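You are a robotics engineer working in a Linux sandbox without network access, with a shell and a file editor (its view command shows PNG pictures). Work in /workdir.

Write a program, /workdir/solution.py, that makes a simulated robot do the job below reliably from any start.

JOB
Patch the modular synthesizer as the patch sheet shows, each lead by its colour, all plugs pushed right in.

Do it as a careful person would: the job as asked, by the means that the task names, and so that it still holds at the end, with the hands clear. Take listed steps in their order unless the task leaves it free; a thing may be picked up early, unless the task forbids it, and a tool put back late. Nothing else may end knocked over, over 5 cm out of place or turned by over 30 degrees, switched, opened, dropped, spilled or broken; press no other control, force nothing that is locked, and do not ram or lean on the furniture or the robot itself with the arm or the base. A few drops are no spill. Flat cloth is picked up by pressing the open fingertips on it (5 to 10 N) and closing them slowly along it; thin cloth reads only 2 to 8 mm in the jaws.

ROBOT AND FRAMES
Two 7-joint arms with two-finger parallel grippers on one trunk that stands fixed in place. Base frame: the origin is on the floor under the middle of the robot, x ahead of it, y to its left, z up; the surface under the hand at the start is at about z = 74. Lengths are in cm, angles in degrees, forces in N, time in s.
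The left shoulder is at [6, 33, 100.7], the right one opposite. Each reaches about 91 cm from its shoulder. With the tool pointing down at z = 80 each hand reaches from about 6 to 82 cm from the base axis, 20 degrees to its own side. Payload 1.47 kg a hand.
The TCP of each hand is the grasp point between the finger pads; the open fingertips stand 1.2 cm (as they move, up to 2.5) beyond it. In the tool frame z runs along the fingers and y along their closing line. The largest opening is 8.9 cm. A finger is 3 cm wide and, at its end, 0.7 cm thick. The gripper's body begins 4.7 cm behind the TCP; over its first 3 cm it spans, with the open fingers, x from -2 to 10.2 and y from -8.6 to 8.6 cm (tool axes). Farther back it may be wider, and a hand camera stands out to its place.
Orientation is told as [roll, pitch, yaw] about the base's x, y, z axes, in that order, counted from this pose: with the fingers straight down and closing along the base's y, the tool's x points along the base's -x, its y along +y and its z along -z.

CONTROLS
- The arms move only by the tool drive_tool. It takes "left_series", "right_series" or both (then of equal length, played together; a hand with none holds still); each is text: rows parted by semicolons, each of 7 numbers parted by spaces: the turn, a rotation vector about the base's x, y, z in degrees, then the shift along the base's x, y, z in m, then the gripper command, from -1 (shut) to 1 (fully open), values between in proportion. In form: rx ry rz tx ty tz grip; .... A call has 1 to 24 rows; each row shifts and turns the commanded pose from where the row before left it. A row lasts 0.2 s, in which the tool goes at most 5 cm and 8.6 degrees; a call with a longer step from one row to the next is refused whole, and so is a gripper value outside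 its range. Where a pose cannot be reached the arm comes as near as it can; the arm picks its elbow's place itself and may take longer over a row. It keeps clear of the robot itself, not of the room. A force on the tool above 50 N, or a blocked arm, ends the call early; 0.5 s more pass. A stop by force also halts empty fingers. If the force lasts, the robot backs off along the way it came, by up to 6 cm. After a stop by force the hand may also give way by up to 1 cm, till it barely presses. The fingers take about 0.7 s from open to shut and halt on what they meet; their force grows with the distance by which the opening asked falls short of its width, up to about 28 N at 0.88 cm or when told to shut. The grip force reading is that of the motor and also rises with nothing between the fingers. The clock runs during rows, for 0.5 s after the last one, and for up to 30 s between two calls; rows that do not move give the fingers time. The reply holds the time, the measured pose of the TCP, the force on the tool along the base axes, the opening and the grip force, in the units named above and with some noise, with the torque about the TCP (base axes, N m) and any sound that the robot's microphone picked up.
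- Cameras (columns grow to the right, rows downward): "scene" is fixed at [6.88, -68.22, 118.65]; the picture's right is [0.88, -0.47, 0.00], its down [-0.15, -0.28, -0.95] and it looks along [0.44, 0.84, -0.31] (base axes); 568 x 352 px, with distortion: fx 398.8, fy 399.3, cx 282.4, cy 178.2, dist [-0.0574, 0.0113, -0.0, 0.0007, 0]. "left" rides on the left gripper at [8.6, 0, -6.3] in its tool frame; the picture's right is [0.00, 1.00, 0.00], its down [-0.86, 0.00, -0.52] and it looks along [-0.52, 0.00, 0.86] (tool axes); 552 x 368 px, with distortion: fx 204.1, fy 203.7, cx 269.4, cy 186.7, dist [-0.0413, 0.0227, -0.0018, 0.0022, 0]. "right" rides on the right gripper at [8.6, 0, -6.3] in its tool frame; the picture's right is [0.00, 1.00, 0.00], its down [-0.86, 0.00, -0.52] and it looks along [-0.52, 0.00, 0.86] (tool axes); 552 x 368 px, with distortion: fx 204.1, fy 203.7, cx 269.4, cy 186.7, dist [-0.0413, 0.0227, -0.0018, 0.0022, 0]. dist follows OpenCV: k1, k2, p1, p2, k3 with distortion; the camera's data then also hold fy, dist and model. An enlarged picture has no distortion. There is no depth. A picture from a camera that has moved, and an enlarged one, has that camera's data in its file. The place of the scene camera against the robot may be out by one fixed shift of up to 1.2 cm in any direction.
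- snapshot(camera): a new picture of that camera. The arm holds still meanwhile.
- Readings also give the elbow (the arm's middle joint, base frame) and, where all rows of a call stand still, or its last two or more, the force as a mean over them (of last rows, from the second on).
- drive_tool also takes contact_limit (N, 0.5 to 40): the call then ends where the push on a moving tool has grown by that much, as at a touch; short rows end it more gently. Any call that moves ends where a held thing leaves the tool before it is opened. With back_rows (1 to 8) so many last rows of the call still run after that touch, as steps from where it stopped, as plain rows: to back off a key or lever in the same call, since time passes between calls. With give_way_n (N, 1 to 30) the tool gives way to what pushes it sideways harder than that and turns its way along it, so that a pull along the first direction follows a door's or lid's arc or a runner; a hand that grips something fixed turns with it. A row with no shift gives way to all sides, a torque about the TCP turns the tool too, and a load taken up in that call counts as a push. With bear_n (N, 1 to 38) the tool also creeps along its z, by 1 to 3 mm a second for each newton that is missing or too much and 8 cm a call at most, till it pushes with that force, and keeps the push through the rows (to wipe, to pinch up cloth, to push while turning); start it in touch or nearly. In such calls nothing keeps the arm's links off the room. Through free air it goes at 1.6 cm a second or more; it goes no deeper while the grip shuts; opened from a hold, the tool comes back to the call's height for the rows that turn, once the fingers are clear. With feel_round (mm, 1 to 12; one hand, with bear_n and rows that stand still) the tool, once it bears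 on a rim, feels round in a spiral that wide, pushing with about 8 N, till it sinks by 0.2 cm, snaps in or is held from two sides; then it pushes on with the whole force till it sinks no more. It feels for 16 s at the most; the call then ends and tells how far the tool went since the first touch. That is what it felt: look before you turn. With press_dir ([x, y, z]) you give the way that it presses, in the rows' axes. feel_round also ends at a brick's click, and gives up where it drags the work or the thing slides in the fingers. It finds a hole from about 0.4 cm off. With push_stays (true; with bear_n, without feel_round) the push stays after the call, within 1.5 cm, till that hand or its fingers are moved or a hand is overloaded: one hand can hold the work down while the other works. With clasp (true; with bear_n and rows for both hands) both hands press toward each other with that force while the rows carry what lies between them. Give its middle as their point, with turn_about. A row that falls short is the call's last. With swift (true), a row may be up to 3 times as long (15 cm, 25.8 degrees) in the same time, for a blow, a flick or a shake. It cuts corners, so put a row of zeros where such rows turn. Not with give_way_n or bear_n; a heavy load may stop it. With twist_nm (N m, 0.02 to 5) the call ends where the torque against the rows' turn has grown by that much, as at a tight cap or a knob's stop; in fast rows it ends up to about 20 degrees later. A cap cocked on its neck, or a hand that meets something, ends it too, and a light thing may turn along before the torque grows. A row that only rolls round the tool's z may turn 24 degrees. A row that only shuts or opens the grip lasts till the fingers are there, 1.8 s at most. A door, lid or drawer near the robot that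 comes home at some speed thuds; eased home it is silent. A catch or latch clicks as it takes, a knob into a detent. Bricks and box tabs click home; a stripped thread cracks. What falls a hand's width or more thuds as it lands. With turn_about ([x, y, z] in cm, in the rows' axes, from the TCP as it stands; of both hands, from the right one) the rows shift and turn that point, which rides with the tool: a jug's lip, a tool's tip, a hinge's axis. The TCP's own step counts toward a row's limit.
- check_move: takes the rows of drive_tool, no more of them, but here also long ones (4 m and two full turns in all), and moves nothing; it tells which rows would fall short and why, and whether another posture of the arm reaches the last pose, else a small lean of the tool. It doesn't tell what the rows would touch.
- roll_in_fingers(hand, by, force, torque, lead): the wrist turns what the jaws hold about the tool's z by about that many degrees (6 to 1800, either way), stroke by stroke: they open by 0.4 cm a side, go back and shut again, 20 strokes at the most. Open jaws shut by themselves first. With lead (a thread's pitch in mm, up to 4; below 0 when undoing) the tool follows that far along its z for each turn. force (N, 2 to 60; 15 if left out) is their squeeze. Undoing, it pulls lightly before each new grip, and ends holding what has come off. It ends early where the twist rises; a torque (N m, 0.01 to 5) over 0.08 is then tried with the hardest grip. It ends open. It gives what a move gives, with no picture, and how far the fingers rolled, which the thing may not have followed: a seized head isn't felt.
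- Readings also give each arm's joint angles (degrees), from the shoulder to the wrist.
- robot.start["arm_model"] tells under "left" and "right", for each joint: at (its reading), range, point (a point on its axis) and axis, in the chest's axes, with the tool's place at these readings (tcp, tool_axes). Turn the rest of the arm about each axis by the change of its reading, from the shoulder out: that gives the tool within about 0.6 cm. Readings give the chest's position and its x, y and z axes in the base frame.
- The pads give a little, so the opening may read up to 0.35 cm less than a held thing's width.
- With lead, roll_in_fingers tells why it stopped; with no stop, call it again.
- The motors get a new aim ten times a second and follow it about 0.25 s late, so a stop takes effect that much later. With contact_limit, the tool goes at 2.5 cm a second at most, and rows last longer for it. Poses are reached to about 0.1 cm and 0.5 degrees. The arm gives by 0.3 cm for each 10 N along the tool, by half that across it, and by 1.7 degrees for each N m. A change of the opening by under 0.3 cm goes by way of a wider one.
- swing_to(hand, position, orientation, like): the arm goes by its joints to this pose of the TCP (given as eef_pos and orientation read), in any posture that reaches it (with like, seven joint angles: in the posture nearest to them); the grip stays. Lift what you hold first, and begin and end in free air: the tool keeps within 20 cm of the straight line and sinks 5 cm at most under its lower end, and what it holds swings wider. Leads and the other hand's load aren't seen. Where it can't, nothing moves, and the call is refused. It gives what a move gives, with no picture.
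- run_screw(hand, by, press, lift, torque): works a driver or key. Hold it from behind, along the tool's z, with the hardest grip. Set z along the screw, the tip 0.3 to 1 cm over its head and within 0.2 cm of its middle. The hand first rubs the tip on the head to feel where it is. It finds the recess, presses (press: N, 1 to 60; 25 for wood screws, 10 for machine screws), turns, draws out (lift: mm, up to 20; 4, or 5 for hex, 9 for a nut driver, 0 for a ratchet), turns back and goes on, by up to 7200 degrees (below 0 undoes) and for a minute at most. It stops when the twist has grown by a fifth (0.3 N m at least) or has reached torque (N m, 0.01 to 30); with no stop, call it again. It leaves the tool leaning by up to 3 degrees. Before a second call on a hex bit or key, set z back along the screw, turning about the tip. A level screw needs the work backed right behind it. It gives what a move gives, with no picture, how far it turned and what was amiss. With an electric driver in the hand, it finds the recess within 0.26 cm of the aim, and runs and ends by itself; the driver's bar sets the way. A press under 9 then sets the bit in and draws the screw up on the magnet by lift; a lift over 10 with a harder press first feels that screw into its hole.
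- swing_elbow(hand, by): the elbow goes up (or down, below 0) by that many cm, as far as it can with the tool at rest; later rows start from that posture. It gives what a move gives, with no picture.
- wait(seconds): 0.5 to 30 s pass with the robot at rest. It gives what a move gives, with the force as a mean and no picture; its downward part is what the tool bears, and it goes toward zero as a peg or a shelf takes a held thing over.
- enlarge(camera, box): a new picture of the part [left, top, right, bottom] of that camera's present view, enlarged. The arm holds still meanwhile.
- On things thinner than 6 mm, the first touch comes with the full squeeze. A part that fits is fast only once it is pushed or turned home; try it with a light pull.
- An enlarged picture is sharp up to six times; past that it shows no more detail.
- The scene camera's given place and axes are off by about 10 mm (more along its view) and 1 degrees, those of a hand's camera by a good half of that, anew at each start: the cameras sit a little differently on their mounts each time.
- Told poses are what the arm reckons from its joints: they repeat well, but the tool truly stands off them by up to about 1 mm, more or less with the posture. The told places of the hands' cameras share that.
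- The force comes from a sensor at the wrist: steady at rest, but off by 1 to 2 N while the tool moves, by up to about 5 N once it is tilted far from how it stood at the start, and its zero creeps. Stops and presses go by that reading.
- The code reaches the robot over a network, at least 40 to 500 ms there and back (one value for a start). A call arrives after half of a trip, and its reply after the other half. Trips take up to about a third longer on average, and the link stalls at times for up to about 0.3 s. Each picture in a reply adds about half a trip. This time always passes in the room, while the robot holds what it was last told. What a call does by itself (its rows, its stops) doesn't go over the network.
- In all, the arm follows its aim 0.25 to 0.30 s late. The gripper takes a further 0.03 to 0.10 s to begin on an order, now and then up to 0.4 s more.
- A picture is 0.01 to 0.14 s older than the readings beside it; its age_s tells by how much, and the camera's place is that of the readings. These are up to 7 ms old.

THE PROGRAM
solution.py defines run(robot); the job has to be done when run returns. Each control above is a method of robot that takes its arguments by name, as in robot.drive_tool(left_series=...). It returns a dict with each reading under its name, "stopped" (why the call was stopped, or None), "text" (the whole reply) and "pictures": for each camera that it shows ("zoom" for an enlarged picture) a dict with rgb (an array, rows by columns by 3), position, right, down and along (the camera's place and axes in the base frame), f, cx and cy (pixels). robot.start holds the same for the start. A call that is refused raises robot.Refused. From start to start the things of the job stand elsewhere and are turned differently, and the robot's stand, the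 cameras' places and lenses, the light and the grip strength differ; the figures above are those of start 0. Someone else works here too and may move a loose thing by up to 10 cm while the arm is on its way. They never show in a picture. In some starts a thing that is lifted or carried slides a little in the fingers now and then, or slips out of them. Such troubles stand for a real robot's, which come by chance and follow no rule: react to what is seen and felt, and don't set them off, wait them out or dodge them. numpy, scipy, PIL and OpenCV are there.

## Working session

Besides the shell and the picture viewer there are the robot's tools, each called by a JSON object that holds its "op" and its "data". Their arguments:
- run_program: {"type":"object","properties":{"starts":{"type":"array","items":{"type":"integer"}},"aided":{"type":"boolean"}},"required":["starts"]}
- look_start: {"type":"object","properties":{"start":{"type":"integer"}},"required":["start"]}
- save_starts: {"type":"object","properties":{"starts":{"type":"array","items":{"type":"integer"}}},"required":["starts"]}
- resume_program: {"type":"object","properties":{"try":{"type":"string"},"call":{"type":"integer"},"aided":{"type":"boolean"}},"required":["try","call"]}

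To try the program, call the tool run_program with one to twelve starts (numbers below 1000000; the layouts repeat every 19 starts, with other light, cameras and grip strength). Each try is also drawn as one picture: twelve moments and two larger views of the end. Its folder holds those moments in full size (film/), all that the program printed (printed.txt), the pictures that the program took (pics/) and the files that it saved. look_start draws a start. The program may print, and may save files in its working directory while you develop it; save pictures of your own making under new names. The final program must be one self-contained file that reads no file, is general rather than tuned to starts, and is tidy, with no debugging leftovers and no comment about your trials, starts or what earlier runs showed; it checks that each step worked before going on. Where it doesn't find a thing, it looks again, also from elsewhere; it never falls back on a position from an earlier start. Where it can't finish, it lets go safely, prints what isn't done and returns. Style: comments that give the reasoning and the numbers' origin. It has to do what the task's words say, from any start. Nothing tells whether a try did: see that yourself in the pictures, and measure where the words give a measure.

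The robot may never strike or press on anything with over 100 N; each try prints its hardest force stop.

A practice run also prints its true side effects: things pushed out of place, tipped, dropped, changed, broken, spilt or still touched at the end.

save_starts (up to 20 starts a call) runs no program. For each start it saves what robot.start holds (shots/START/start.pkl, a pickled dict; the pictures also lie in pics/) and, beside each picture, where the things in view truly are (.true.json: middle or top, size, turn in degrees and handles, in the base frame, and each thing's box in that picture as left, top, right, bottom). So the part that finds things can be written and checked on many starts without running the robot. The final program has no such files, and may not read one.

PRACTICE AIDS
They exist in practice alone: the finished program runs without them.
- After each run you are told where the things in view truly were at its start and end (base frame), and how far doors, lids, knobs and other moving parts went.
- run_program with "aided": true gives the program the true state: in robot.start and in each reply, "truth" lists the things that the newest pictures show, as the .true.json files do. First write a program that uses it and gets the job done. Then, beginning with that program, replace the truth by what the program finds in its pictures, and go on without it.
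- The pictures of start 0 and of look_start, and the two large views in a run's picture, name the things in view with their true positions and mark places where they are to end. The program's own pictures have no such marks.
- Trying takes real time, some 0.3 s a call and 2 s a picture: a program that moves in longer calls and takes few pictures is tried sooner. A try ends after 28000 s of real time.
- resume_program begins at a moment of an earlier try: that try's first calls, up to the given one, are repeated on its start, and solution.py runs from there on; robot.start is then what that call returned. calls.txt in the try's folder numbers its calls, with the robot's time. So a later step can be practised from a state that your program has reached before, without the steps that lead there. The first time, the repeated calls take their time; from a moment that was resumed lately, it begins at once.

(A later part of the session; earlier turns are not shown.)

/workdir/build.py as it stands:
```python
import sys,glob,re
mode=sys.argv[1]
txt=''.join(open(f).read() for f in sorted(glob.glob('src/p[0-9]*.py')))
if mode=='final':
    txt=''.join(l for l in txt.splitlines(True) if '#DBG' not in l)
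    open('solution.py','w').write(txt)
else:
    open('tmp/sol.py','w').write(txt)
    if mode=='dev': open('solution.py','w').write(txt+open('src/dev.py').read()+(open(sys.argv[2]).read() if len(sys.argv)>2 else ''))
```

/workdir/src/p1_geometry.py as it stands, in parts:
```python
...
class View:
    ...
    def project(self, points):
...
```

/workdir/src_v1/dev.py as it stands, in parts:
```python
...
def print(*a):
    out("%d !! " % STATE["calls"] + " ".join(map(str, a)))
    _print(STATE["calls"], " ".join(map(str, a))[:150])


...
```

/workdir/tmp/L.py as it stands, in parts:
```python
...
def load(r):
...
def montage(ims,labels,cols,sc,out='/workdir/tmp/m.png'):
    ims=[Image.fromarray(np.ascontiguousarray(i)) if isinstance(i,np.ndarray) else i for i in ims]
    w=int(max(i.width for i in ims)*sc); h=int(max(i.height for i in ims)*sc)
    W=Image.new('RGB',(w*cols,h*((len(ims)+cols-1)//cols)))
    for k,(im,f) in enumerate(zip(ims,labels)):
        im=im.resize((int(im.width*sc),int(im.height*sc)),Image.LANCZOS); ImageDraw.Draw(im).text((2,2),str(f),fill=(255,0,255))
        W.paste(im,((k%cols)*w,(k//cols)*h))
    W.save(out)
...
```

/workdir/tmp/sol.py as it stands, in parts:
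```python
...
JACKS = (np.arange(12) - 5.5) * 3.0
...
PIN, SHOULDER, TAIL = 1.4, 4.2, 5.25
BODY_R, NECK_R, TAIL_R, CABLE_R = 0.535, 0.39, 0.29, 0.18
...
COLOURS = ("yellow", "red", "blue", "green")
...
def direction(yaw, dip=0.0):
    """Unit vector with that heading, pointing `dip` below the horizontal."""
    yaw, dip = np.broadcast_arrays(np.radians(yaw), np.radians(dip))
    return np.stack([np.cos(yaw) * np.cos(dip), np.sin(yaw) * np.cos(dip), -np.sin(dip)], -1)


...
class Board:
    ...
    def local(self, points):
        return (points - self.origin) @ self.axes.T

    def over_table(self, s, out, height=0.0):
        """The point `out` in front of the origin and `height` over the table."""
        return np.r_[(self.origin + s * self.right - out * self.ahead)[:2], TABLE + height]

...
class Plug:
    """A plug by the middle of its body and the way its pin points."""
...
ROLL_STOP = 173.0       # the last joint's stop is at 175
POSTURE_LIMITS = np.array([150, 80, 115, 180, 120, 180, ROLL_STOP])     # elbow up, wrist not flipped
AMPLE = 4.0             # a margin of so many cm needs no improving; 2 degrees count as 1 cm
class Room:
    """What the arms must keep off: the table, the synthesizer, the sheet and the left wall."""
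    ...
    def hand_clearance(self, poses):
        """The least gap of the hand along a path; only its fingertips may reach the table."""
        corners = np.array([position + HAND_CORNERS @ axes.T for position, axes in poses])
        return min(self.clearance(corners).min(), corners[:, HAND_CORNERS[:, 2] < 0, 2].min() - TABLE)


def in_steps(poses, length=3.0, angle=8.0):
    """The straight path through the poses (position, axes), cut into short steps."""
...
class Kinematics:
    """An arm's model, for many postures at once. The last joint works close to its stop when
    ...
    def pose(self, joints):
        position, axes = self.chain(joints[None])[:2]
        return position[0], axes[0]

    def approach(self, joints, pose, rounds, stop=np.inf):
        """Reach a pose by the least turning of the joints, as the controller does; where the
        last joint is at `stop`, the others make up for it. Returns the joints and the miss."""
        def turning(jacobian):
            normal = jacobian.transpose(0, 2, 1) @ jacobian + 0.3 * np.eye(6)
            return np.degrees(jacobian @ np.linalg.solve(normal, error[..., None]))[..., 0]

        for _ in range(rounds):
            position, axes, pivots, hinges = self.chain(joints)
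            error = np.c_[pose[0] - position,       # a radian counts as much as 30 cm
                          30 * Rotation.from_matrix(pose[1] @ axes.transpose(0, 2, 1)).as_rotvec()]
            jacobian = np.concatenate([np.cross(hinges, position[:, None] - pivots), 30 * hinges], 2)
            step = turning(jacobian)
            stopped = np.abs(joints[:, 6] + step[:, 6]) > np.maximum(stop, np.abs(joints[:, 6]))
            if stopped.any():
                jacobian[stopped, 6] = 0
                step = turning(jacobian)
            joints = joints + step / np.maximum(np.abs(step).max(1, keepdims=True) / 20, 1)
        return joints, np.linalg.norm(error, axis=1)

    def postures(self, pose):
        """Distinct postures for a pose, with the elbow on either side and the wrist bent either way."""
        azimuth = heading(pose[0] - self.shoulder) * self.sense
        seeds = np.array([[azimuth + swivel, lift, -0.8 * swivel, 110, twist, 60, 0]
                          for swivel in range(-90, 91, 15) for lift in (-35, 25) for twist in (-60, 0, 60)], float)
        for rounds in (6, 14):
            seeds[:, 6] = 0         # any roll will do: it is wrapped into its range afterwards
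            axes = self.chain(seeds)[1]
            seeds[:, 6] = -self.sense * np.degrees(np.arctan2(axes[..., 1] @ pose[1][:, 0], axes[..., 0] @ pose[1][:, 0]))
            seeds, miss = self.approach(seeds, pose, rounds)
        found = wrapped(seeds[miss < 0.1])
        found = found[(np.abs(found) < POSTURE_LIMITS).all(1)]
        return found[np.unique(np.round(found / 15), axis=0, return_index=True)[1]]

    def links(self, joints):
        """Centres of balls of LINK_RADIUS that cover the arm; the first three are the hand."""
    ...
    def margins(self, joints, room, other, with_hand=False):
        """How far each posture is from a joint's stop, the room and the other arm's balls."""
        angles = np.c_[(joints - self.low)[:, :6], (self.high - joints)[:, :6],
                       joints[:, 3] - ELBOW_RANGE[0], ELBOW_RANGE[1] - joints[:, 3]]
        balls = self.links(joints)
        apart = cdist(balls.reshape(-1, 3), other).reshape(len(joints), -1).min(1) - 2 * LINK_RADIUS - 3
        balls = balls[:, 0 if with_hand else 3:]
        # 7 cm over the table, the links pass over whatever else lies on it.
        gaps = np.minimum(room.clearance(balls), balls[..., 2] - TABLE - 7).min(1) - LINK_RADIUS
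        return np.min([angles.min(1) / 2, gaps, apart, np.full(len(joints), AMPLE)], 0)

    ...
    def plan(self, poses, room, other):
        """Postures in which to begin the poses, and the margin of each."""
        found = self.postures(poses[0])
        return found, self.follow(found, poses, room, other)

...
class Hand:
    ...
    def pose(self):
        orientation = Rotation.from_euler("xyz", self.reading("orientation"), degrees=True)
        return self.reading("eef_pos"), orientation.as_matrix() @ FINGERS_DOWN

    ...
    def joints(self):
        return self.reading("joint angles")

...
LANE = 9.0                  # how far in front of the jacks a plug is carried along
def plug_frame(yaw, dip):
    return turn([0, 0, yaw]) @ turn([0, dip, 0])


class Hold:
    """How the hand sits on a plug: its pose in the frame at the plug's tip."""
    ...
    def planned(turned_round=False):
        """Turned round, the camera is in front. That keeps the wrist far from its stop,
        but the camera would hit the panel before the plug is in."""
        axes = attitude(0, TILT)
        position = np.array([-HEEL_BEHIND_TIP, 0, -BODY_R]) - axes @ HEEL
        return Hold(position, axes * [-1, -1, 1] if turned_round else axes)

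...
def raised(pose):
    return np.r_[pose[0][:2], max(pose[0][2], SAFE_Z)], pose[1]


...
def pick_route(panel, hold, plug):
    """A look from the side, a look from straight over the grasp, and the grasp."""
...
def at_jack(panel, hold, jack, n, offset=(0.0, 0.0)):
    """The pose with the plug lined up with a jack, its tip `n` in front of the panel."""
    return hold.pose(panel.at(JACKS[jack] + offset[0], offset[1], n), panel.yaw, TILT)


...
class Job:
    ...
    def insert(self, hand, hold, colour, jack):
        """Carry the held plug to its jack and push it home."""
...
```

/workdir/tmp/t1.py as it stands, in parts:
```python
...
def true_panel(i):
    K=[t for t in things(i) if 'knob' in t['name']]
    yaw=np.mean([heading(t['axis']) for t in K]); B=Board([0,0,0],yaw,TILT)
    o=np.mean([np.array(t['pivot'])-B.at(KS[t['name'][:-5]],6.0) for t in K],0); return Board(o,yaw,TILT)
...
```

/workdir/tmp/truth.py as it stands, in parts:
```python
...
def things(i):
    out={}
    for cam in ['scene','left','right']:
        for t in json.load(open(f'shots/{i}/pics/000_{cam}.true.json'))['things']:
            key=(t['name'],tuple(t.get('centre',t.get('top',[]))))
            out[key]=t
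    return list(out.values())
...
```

```bash
cd /workdir && python3 - <<'E'
s=open('src/p5_arm.py').read()
s=s.replace('''        seeds = np.array([[azimuth + swivel, lift, -0.8 * swivel, 110, twist, 60, 0]
                          for swivel in range(-90, 91, 15) for lift in (-35, 25) for twist in (-60, 0, 60)], float)''','''        seeds = np.array([[azimuth + swivel, lift, -0.8 * swivel, 110, *wrist, 0]
                          for swivel in range(-90, 91, 15) for lift in (-35, 25)
                          for wrist in ((-50, 60), (50, 60), (-130, -60), (130, -60))], float)''')
s=s.replace('''            stopped = np.abs(joints[:, 6] + step[:, 6]) > np.maximum(stop, np.abs(joints[:, 6]))
            if stopped.any():
                jacobian[stopped, 6] = 0''','''            stopped = (np.abs(joints + step) > np.maximum(stop, np.abs(joints))) & WRIST_ROLLS
            if stopped.any():
                jacobian[stopped] = 0''')
s=s.replace("POSTURE_LIMITS = np.array([150, 80, 115, 180, 120, 180, ROLL_STOP])     # elbow up, wrist not flipped","WRIST_ROLLS = np.isin(range(7), (4, 6))\nPOSTURE_LIMITS = np.array([150, 80, 115, 180, ROLL_STOP, 180, ROLL_STOP])     # elbow up")
s=s.replace("np.c_[(joints - self.low)[:, :6], (self.high - joints)[:, :6],","np.c_[np.minimum(joints - self.low, self.high - joints)[:, ~WRIST_ROLLS],")
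open('src/p5_arm.py','w').write(s)
s=open('src/p6_holds.py').read()
open('src/p6_holds.py','w').write(s)
E
python3 build.py lib; cat > tmp/t3.py <<'E'
import sys,time,pickle; sys.path.insert(0,'tmp')
from sol import *; from truth import things; from t1 import true_panel
np.set_printoptions(precision=0,suppress=True,linewidth=170)
WALL=[64,58.7,49,49,53.6,48.8,54.3,64,59,64,58.7,48.9,59,48.9,48.9,54,53.5,48.5,58.5]
PATCH={'yellow':[1,5],'red':[3,4],'blue':[6,9],'green':[8,10]}
HOME=np.array([0,-45,0,122,0,103,-120.])
hold=Hold.planned()
def path(p,T,j):
    r=pick_route(T,hold,p); r=[raised(r[0])]+r
    start,out=T.local(p.tip)[0],T.out(p.tip)
    r+=[hold.pose(T.over_table(start,out+2.5,7),p.yaw,p.dip),hold.pose(T.over_table(start,max(out+2.5,LANE),8),p.yaw,12),hold.pose(T.over_table(JACKS[j],LANE,8),T.yaw,24)]
    r+=[at_jack(T,hold,j,3.5,(0,4)),at_jack(T,hold,j,1.5),at_jack(T,hold,j,-1.4),raised(at_jack(T,hold,j,0))]
    return r
def rate(K,room,P):
    s=''
    for h,o in(('left','right'),('right','left')):
        f,m=K[h].plan(P,room,K[o].links(HOME[None])[0]); s+=' '+h[0]
        for sel in (f[:,5]>0,f[:,5]<=0): s+=' %2s'%('%.0f'%m[sel].max() if sel.any() and m[sel].max()>0 else '-')
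    return s
if __name__=='__main__':
  for i in range(19):
    d=pickle.load(open(f'shots/{i}/start.pkl','rb')); T=true_panel(i); room=Room(T,WALL[i])
    K={h:Kinematics(d,h) for h in('left','right')}; s='%2d'%i; t=time.time()
    for c in COLOURS:
        tr=sorted([x for x in things(i) if x['name']==c+' mini plug'],key=lambda x:-x['centre'][1])
        mid=np.mean([T.local(np.array(x['centre']))[0] for x in tr]); left=mid<JACKS[PATCH[c]].mean()
        x=tr[1] if left else tr[0]; j=PATCH[c][0] if c=='yellow' or not left else PATCH[c][1]
        p=Plug(np.array(x['centre'])-0.2*direction(x['yaw']+90),x['yaw']+90,0); P=path(p,T,j)
        s+=f' |{c[0]} h{room.hand_clearance(in_steps(P)):4.1f}'+rate(K,room,P)
    for yaw in (40,70,100):
        p=Plug(T.over_table(-27,12,0.5),T.yaw+yaw,0); P=path(p,T,5); s+=f' |B{yaw}'+rate(K,room,P)
    print(s,round(time.time()-t,1))
E
python3 tmp/t3.py
```

```text
 0 |y h-0.3 l  2  3 r  -  - |r h-0.2 l  3  3 r  -  - |b h-0.2 l  3  3 r  3  - |g h-0.2 l  3  - r  3  - |B40 l  2  3 r  -  - |B70 l  3  3 r  -  - |B100 l  3  3 r  -  - 0.6
 1 |y h-0.2 l  3  3 r  -  - |r h-0.2 l  -  - r  -  - |b h-0.2 l  3  - r  3  1 |g h-0.2 l  3  - r  3  3 |B40 l  3  3 r  3  - |B70 l  3  3 r  3  - |B100 l  3  3 r  3  - 0.7
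 2 |y h-0.2 l  1  - r  -  - |r h-0.2 l  3  - r  3  - |b h-0.2 l  3  - r  3  - |g h-0.2 l  3  - r  3  - |B40 l  3  - r  3  - |B70 l  3  - r  -  - |B100 l  3  - r  -  - 0.7
 3 |y h-0.2 l  2  3 r  3  - |r h-0.2 l  3  - r  3  - |b h-0.2 l  3  - r  3  0 |g h-0.2 l  0  - r  3  3 |B40 l  3  - r  3  - |B70 l  3  - r  3  - |B100 l  3  - r  3  - 0.7
 4 |y h-0.2 l  3  - r  -  - |r h-0.2 l  3  - r  3  - |b h-0.2 l  -  - r  3  - |g h-0.2 l  -  - r  3  - |B40 l  3  - r  3  - |B70 l  3  - r  -  - |B100 l  3  - r  -  - 0.7
 5 |y h-0.2 l  3  - r  -  - |r h-0.2 l  3  - r  3  - |b h-0.2 l  3  - r  3  3 |g h-0.2 l  -  - r  3  1 |B40 l  3  - r  3  - |B70 l  3  - r  -  - |B100 l  3  - r  -  - 0.7
 6 |y h-0.2 l  3  1 r  -  - |r h-0.2 l  -  - r  3  - |b h-0.2 l  3  - r  3  - |g h-1.3 l  1  - r  1  1 |B40 l  3  - r  3  - |B70 l  3  - r  -  - |B100 l  3  - r  -  - 0.7
 7 |y h-0.2 l  1  3 r  -  - |r h-0.2 l  1  - r  -  - |b h-0.2 l  2  - r  3  - |g h-0.2 l  3  - r  3  - |B40 l  3  2 r  -  - |B70 l  3  3 r  -  - |B100 l  3  3 r  -  - 0.6
 8 |y h-0.2 l  3  3 r  -  - |r h-0.2 l  -  - r  2  - |b h-0.2 l  3  - r  3  - |g h-0.2 l  3  - r  3  - |B40 l  3  - r  3  - |B70 l  3  - r  -  - |B100 l  3  - r  -  - 0.6
 9 |y h-0.2 l  3  3 r  -  - |r h-0.2 l  3  3 r  3  - |b h-0.2 l  3  3 r  3  - |g h-0.2 l  3  - r  3  - |B40 l  2  3 r  -  - |B70 l  3  3 r  -  - |B100 l  3  3 r  -  - 0.6
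10 |y h-0.2 l  1  - r  -  - |r h-0.2 l  3  - r  2  - |b h-0.2 l  3  - r  3  - |g h-0.2 l  3  - r  1  - |B40 l  3  - r  3  - |B70 l  3  - r  -  - |B100 l  3  - r  -  - 0.6
11 |y h-0.2 l  3  - r  -  - |r h-0.2 l  3  - r  3  - |b h-0.2 l  3  - r  3  - |g h-2.5 l  -  - r  -  - |B40 l  3  - r  3  - |B70 l  3  - r  3  - |B100 l  3  - r  -  - 0.7
12 |y h-0.2 l  -  - r  -  - |r h-0.2 l  3  - r  -  - |b h-0.2 l  3  - r  3  - |g h-0.2 l  3  - r  3  - |B40 l  3  - r  -  - |B70 l  3  - r  -  - |B100 l  3  - r  -  - 0.6
13 |y h-0.2 l  3  - r  -  - |r h-0.2 l  3  0 r  2  - |b h-0.2 l  3  - r  3  - |g h-0.2 l  3  - r  3  3 |B40 l  3  - r  3  - |B70 l  3  - r  -  - |B100 l  3  - r  -  - 0.7
14 |y h-0.2 l  3  3 r  3  - |r h-0.2 l  3  - r  3  - |b h-0.2 l  3  - r  -  - |g h-0.2 l  3  - r  3  2 |B40 l  3  - r  3  - |B70 l  3  - r  3  - |B100 l  3  - r  -  - 0.7
15 |y h-0.2 l  3  - r  -  - |r h-0.2 l  1  - r  3  - |b h-0.2 l  3  - r  3  - |g h-0.2 l  -  - r  3  - |B40 l  3  - r  3  - |B70 l  3  - r  -  - |B100 l  3  - r  -  - 0.6
16 |y h-0.2 l  -  - r  -  - |r h-0.2 l  3  - r  3  - |b h-0.2 l  3  - r  3  3 |g h-0.2 l  3  - r  3  3 |B40 l  3  - r  3  - |B70 l  3  - r  3  - |B100 l  3  - r  3  - 0.7
17 |y h-0.2 l  3  2 r  -  - |r h-0.2 l  3  - r  3  3 |b h-0.2 l  3  - r  3  3 |g h-0.3 l  -  - r  1  1 |B40 l  3  - r  3  - |B70 l  3  - r  -  - |B100 l  3  - r  -  - 0.7
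18 |y h-0.2 l  0  - r  -  - |r h-0.2 l  3  - r  -  - |b h-0.2 l  3  - r  3  - |g h-0.2 l  3  - r  -  - |B40 l  3  - r  0  - |B70 l  3  - r  -  - |B100 l  3  - r  -  - 0.6
```

```bash
cd /workdir && python3 tmp/L.py 4 0.7 9:165,205,236,281,168,208,239,284,167,207,238,283,169,209,240,285
```

```text
(no output)
```

View /workdir/tmp/m.png

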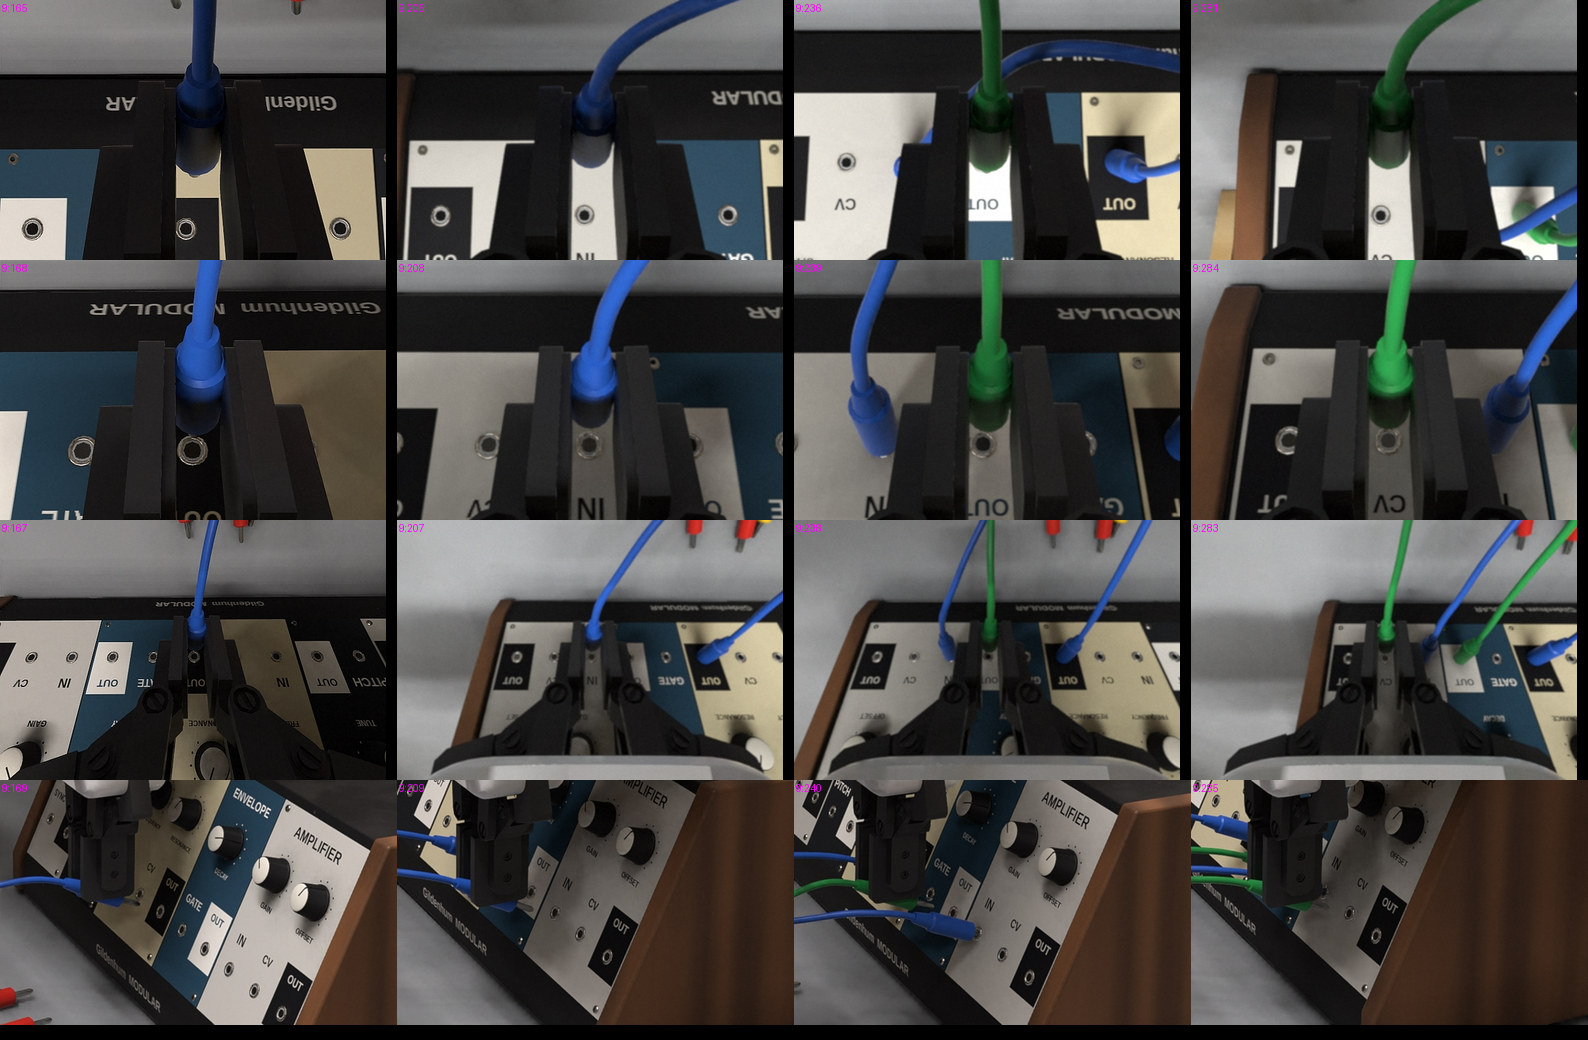

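```bash
cd /workdir && grep -n "feel_round\|bear_n\|give_way" runs/*/solution.py | cut -c1-220; sed -n 160,180p runs/009_start0/calls.txt | cut -c1-200
```

```text
runs/007_start0/solution.py:96:    g.drive(h,[[0,0,0,0,0,0,-1]]*2,bear_n=14,feel_round=5,press_dir=[float(v) for v in -A[2]]); log('feel')
160 497.7 s drive_tool
161 499.7 s drive_tool
162 501.9 s drive_tool
163 502.9 s drive_tool
164 506.5 s drive_tool
165 506.6 s enlarge
166 508.8 s drive_tool
167 508.9 s enlarge
168 509.0 s enlarge
169 509.2 s enlarge
170 510.2 s drive_tool
171 513.2 s drive_tool
172 515.8 s drive_tool
173 517.2 s drive_tool
174 518.2 s drive_tool
175 519.4 s drive_tool
176 521.2 s drive_tool
177 522.2 s drive_tool
178 523.5 s drive_tool
179 525.4 s drive_tool
180 525.4 s snapshot
```

```bash
cd /workdir && sed -n 80,105p runs/007_start0/solution.py | cut -c1-220; grep -n -i -B3 -A6 "feel" runs/007_start0/printed.txt | cut -c1-420 | head -50
```

```text
    def chk(): g.zoom_at('scene',J,3); print(plugs(g,'blue'))
    g.move(h,at(2),R); g.move(h,at(1),R); g.move(h,at(0.3),R); log('start'); chk()
    g.drive(h,[[0,0,0,*(-A[2]*0.001),-1]]*8); log()
    for k in range(16):
        g.drive(h,[[0,0,0,*(-A[2]*0.0015),-1]]); log()
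        if A[2]@g.st[h+'_wrist_force']>24: break
    chk()
    for k in range(14):
        g.drive(h,[[0,0,0,*(A[2]*0.0025),-1]]); log('pull')
    chk()
    for s,u in((.2,0),(-.2,0),(0,.2),(0,-.2),(.3,0),(-.3,0),(0,.3),(0,-.3)):
        g.move(h,at(.6,s,u),R); g.move(h,at(.3,s,u),R); log('from')
        g.drive(h,[[0,0,0,*(-A[2]*0.001),-1]]*10,contact_limit=6); log('  to')
        g.drive(h,[[0,0,0,*(A[2]*0.003),-1]]*4)
    chk()
    g.move(h,at(.6,.3,.25),R); g.move(h,at(.1,.3,.25),R); log('from')
    g.drive(h,[[0,0,0,0,0,0,-1]]*2,bear_n=14,feel_round=5,press_dir=[float(v) for v in -A[2]]); log('feel')
    chk()
    g.save()
53-  to [-0.07 -0.26 -0.7 ] [ 0.1 -0.  -0.1] 0.0  
54-[([47.9, 13.3, 80.3], -91.0, 85), ([40.9, -0.5, 74.5], -157.0, 90)]
55-from [0.3  0.26 0.02] [-0.  -0.1 -0.2] 0.0  
56:feel [ 0.46  0.92 -1.7 ] [-2.8  0.7  9.2] 0.0  ['the right tool went since the first touch: [0.24, -0.24, 0.55]']
57-[([46.2, 13.2, 74.5], -96.0, 90), ([41.1, -0.2, 74.5], -150.0, 90)]
```

```bash
cd /workdir && cut -c1-150 runs/007_start0/printed.txt | sed -n '1,22p;34,57p'
```

```text
stopped stopped in row 5 (right hand): the force on the tool changed by as much as was asked; the commanded pose now lies on the row's line, as far al
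shut right 6.7 [37.93, 3.35, 76.91] [0.2, -24.6, -4.3] F [0.4, 0.1, 0.2] T [-0.03, 0.01, -0.01] op 1.1 28.2 None
start [ 0.04 -0.04  0.26] [-0.  -0.2 -0.2] 1.06  
[([47.5, 13.2, 81.4], -91.0, 67), ([40.7, -0.6, 74.6], -156.0, 85)]
 [-0.07 -0.09 -0.43] [-1.2 -0.7  0.7] 1.06  
 [-0.07 -0.07 -0.54] [-1.8 -0.8  1.5] 1.06  
 [-0.05 -0.07 -0.65] [-1.2 -0.   2.8] 1.06  
 [-0.04 -0.08 -0.84] [-1.9 -0.   2.5] 1.06  
 [-0.07 -0.08 -0.99] [-1.2 -0.8  2. ] 1.06  
 [-0.06 -0.08 -1.06] [0.6 0.4 5.3] 1.06  
 [-0.06 -0.1  -1.09] [0.9 0.5 6.3] 1.06  
 [-0.06 -0.08 -1.2 ] [1.6 0.2 7.7] 1.06  
 [-0.08 -0.07 -1.43] [1.4 0.3 6.9] 1.06  
 [-0.07 -0.08 -1.5 ] [0.8 0.  6.9] 1.06  ['heard: snap']
 [-0.08 -0.09 -1.63] [2.1 0.9 9. ] 1.06  
 [-0.09 -0.1  -1.64] [ 3.5  1.7 11.7] 1.06  
 [-0.1  -0.1  -1.63] [ 3.8  1.3 12.9] 1.06  
 [-0.13 -0.11 -1.65] [ 6.1  2.5 16.8] 1.1  
 [-0.13 -0.12 -1.65] [ 6.7  2.4 18.2] 1.1  
 [-0.13 -0.09 -1.64] [ 9.3  3.3 23.1] 1.1  
 [-0.13 -0.1  -1.64] [ 9.8  4.4 25.5] 1.1  
[([49.2, 13.3, 80.6], -92.0, 66), ([40.9, -0.5, 74.6], -161.0, 87)]
pull [-0.08 -0.1   0.08] [ 0.2  0.1 -0.2] 0.0  
pull [-0.06 -0.06  0.32] [ 0.2  0.2 -0.1] 0.0  
pull [-0.08 -0.02  0.58] [-0.2 -0.3 -0.3] 0.0  
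[([47.9, 13.3, 80.4], -91.0, 81), ([40.9, -0.5, 74.5], -157.0, 90)]
from [ 0.2  -0.06  0.25] [ 0.  -0.3 -0.1] 0.0  
  to [ 0.14  0.01 -0.72] [-0.  -0.1 -0.2] 0.0  
from [-0.18  0.    0.31] [ 0.1 -0.  -0.2] 0.0  
  to [-0.16  0.01 -0.71] [ 0.3  0.1 -0.1] 0.0  
from [0.04 0.2  0.31] [-0.1  0.1  0. ] 0.0  
  to [-0.01  0.23 -0.62] [ 0.1 -0.1 -0. ] 0.0  
from [ 0.01 -0.29  0.31] [-0.4 -0.1  0.8] 0.0  
  to [-0.   -0.29 -0.76] [ 0.2 -0.  -0.2] 0.0  
from [0.28 0.03 0.29] [-0.1  0.1 -0. ] 0.0  
  to [ 0.25  0.04 -0.67] [-0.  -0.  -0.2] 0.0  
from [-0.25  0.12  0.3 ] [-0.   0.1 -0.1] 0.0  
  to [-0.35  0.05 -0.65] [-0.2  0.3 -0.1] 0.0  
from [-0.05  0.35  0.41] [ 0.1 -0.1 -0.2] 0.0  
  to [-0.05  0.31 -0.65] [-0.1 -0.1 -0.2] 0.0  
from [-0.03 -0.25  0.26] [ 0.2 -0.  -0.2] 0.0  
  to [-0.07 -0.26 -0.7 ] [ 0.1 -0.  -0.1] 0.0  
[([47.9, 13.3, 80.3], -91.0, 85), ([40.9, -0.5, 74.5], -157.0, 90)]
from [0.3  0.26 0.02] [-0.  -0.1 -0.2] 0.0  
feel [ 0.46  0.92 -1.7 ] [-2.8  0.7  9.2] 0.0  ['the right tool went since the first touch: [0.24, -0.24, 0.55]']
[([46.2, 13.2, 74.5], -96.0, 90), ([41.1, -0.2, 74.5], -150.0, 90)]
```

```bash
cd /workdir && cat > tmp/t7.py <<'E'
import sys; sys.path.insert(0,'/workdir/tmp')
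from L import *
log=[(c,k) for t,c,k in load(9) if t=='in hand']
ims=[];lab=[]
for c,k in log:
    v,p=k['view'],k['plug']; m=v.project(p.middle).astype(int); Z=3
    x0,y0=m[0]-60,m[1]-130
    im=cv2.resize((255*(v.rgb[y0:y0+220,x0:x0+120]/255.)**0.6).astype(np.uint8),None,fx=Z,fy=Z,interpolation=cv2.INTER_CUBIC)
    F=plug_frame(p.yaw,p.dip)
    for d,r in((0,.1),(PIN,BODY_R),(SHOULDER,BODY_R),(TAIL,TAIL_R)):
        a=np.radians(np.arange(0,360,15)); P=p.tip+np.c_[-d+0*a,r*np.sin(a),r*np.cos(a)]@F.T
        for q in (v.project(P)-[x0,y0]+.5)*Z: cv2.circle(im,tuple(q.astype(int).tolist()),1,(255,0,0),-1)
    ims.append(im); lab.append(c)
montage(ims,lab,4,1)
E
python3 tmp/t7.py
```

```text
(no output)
```

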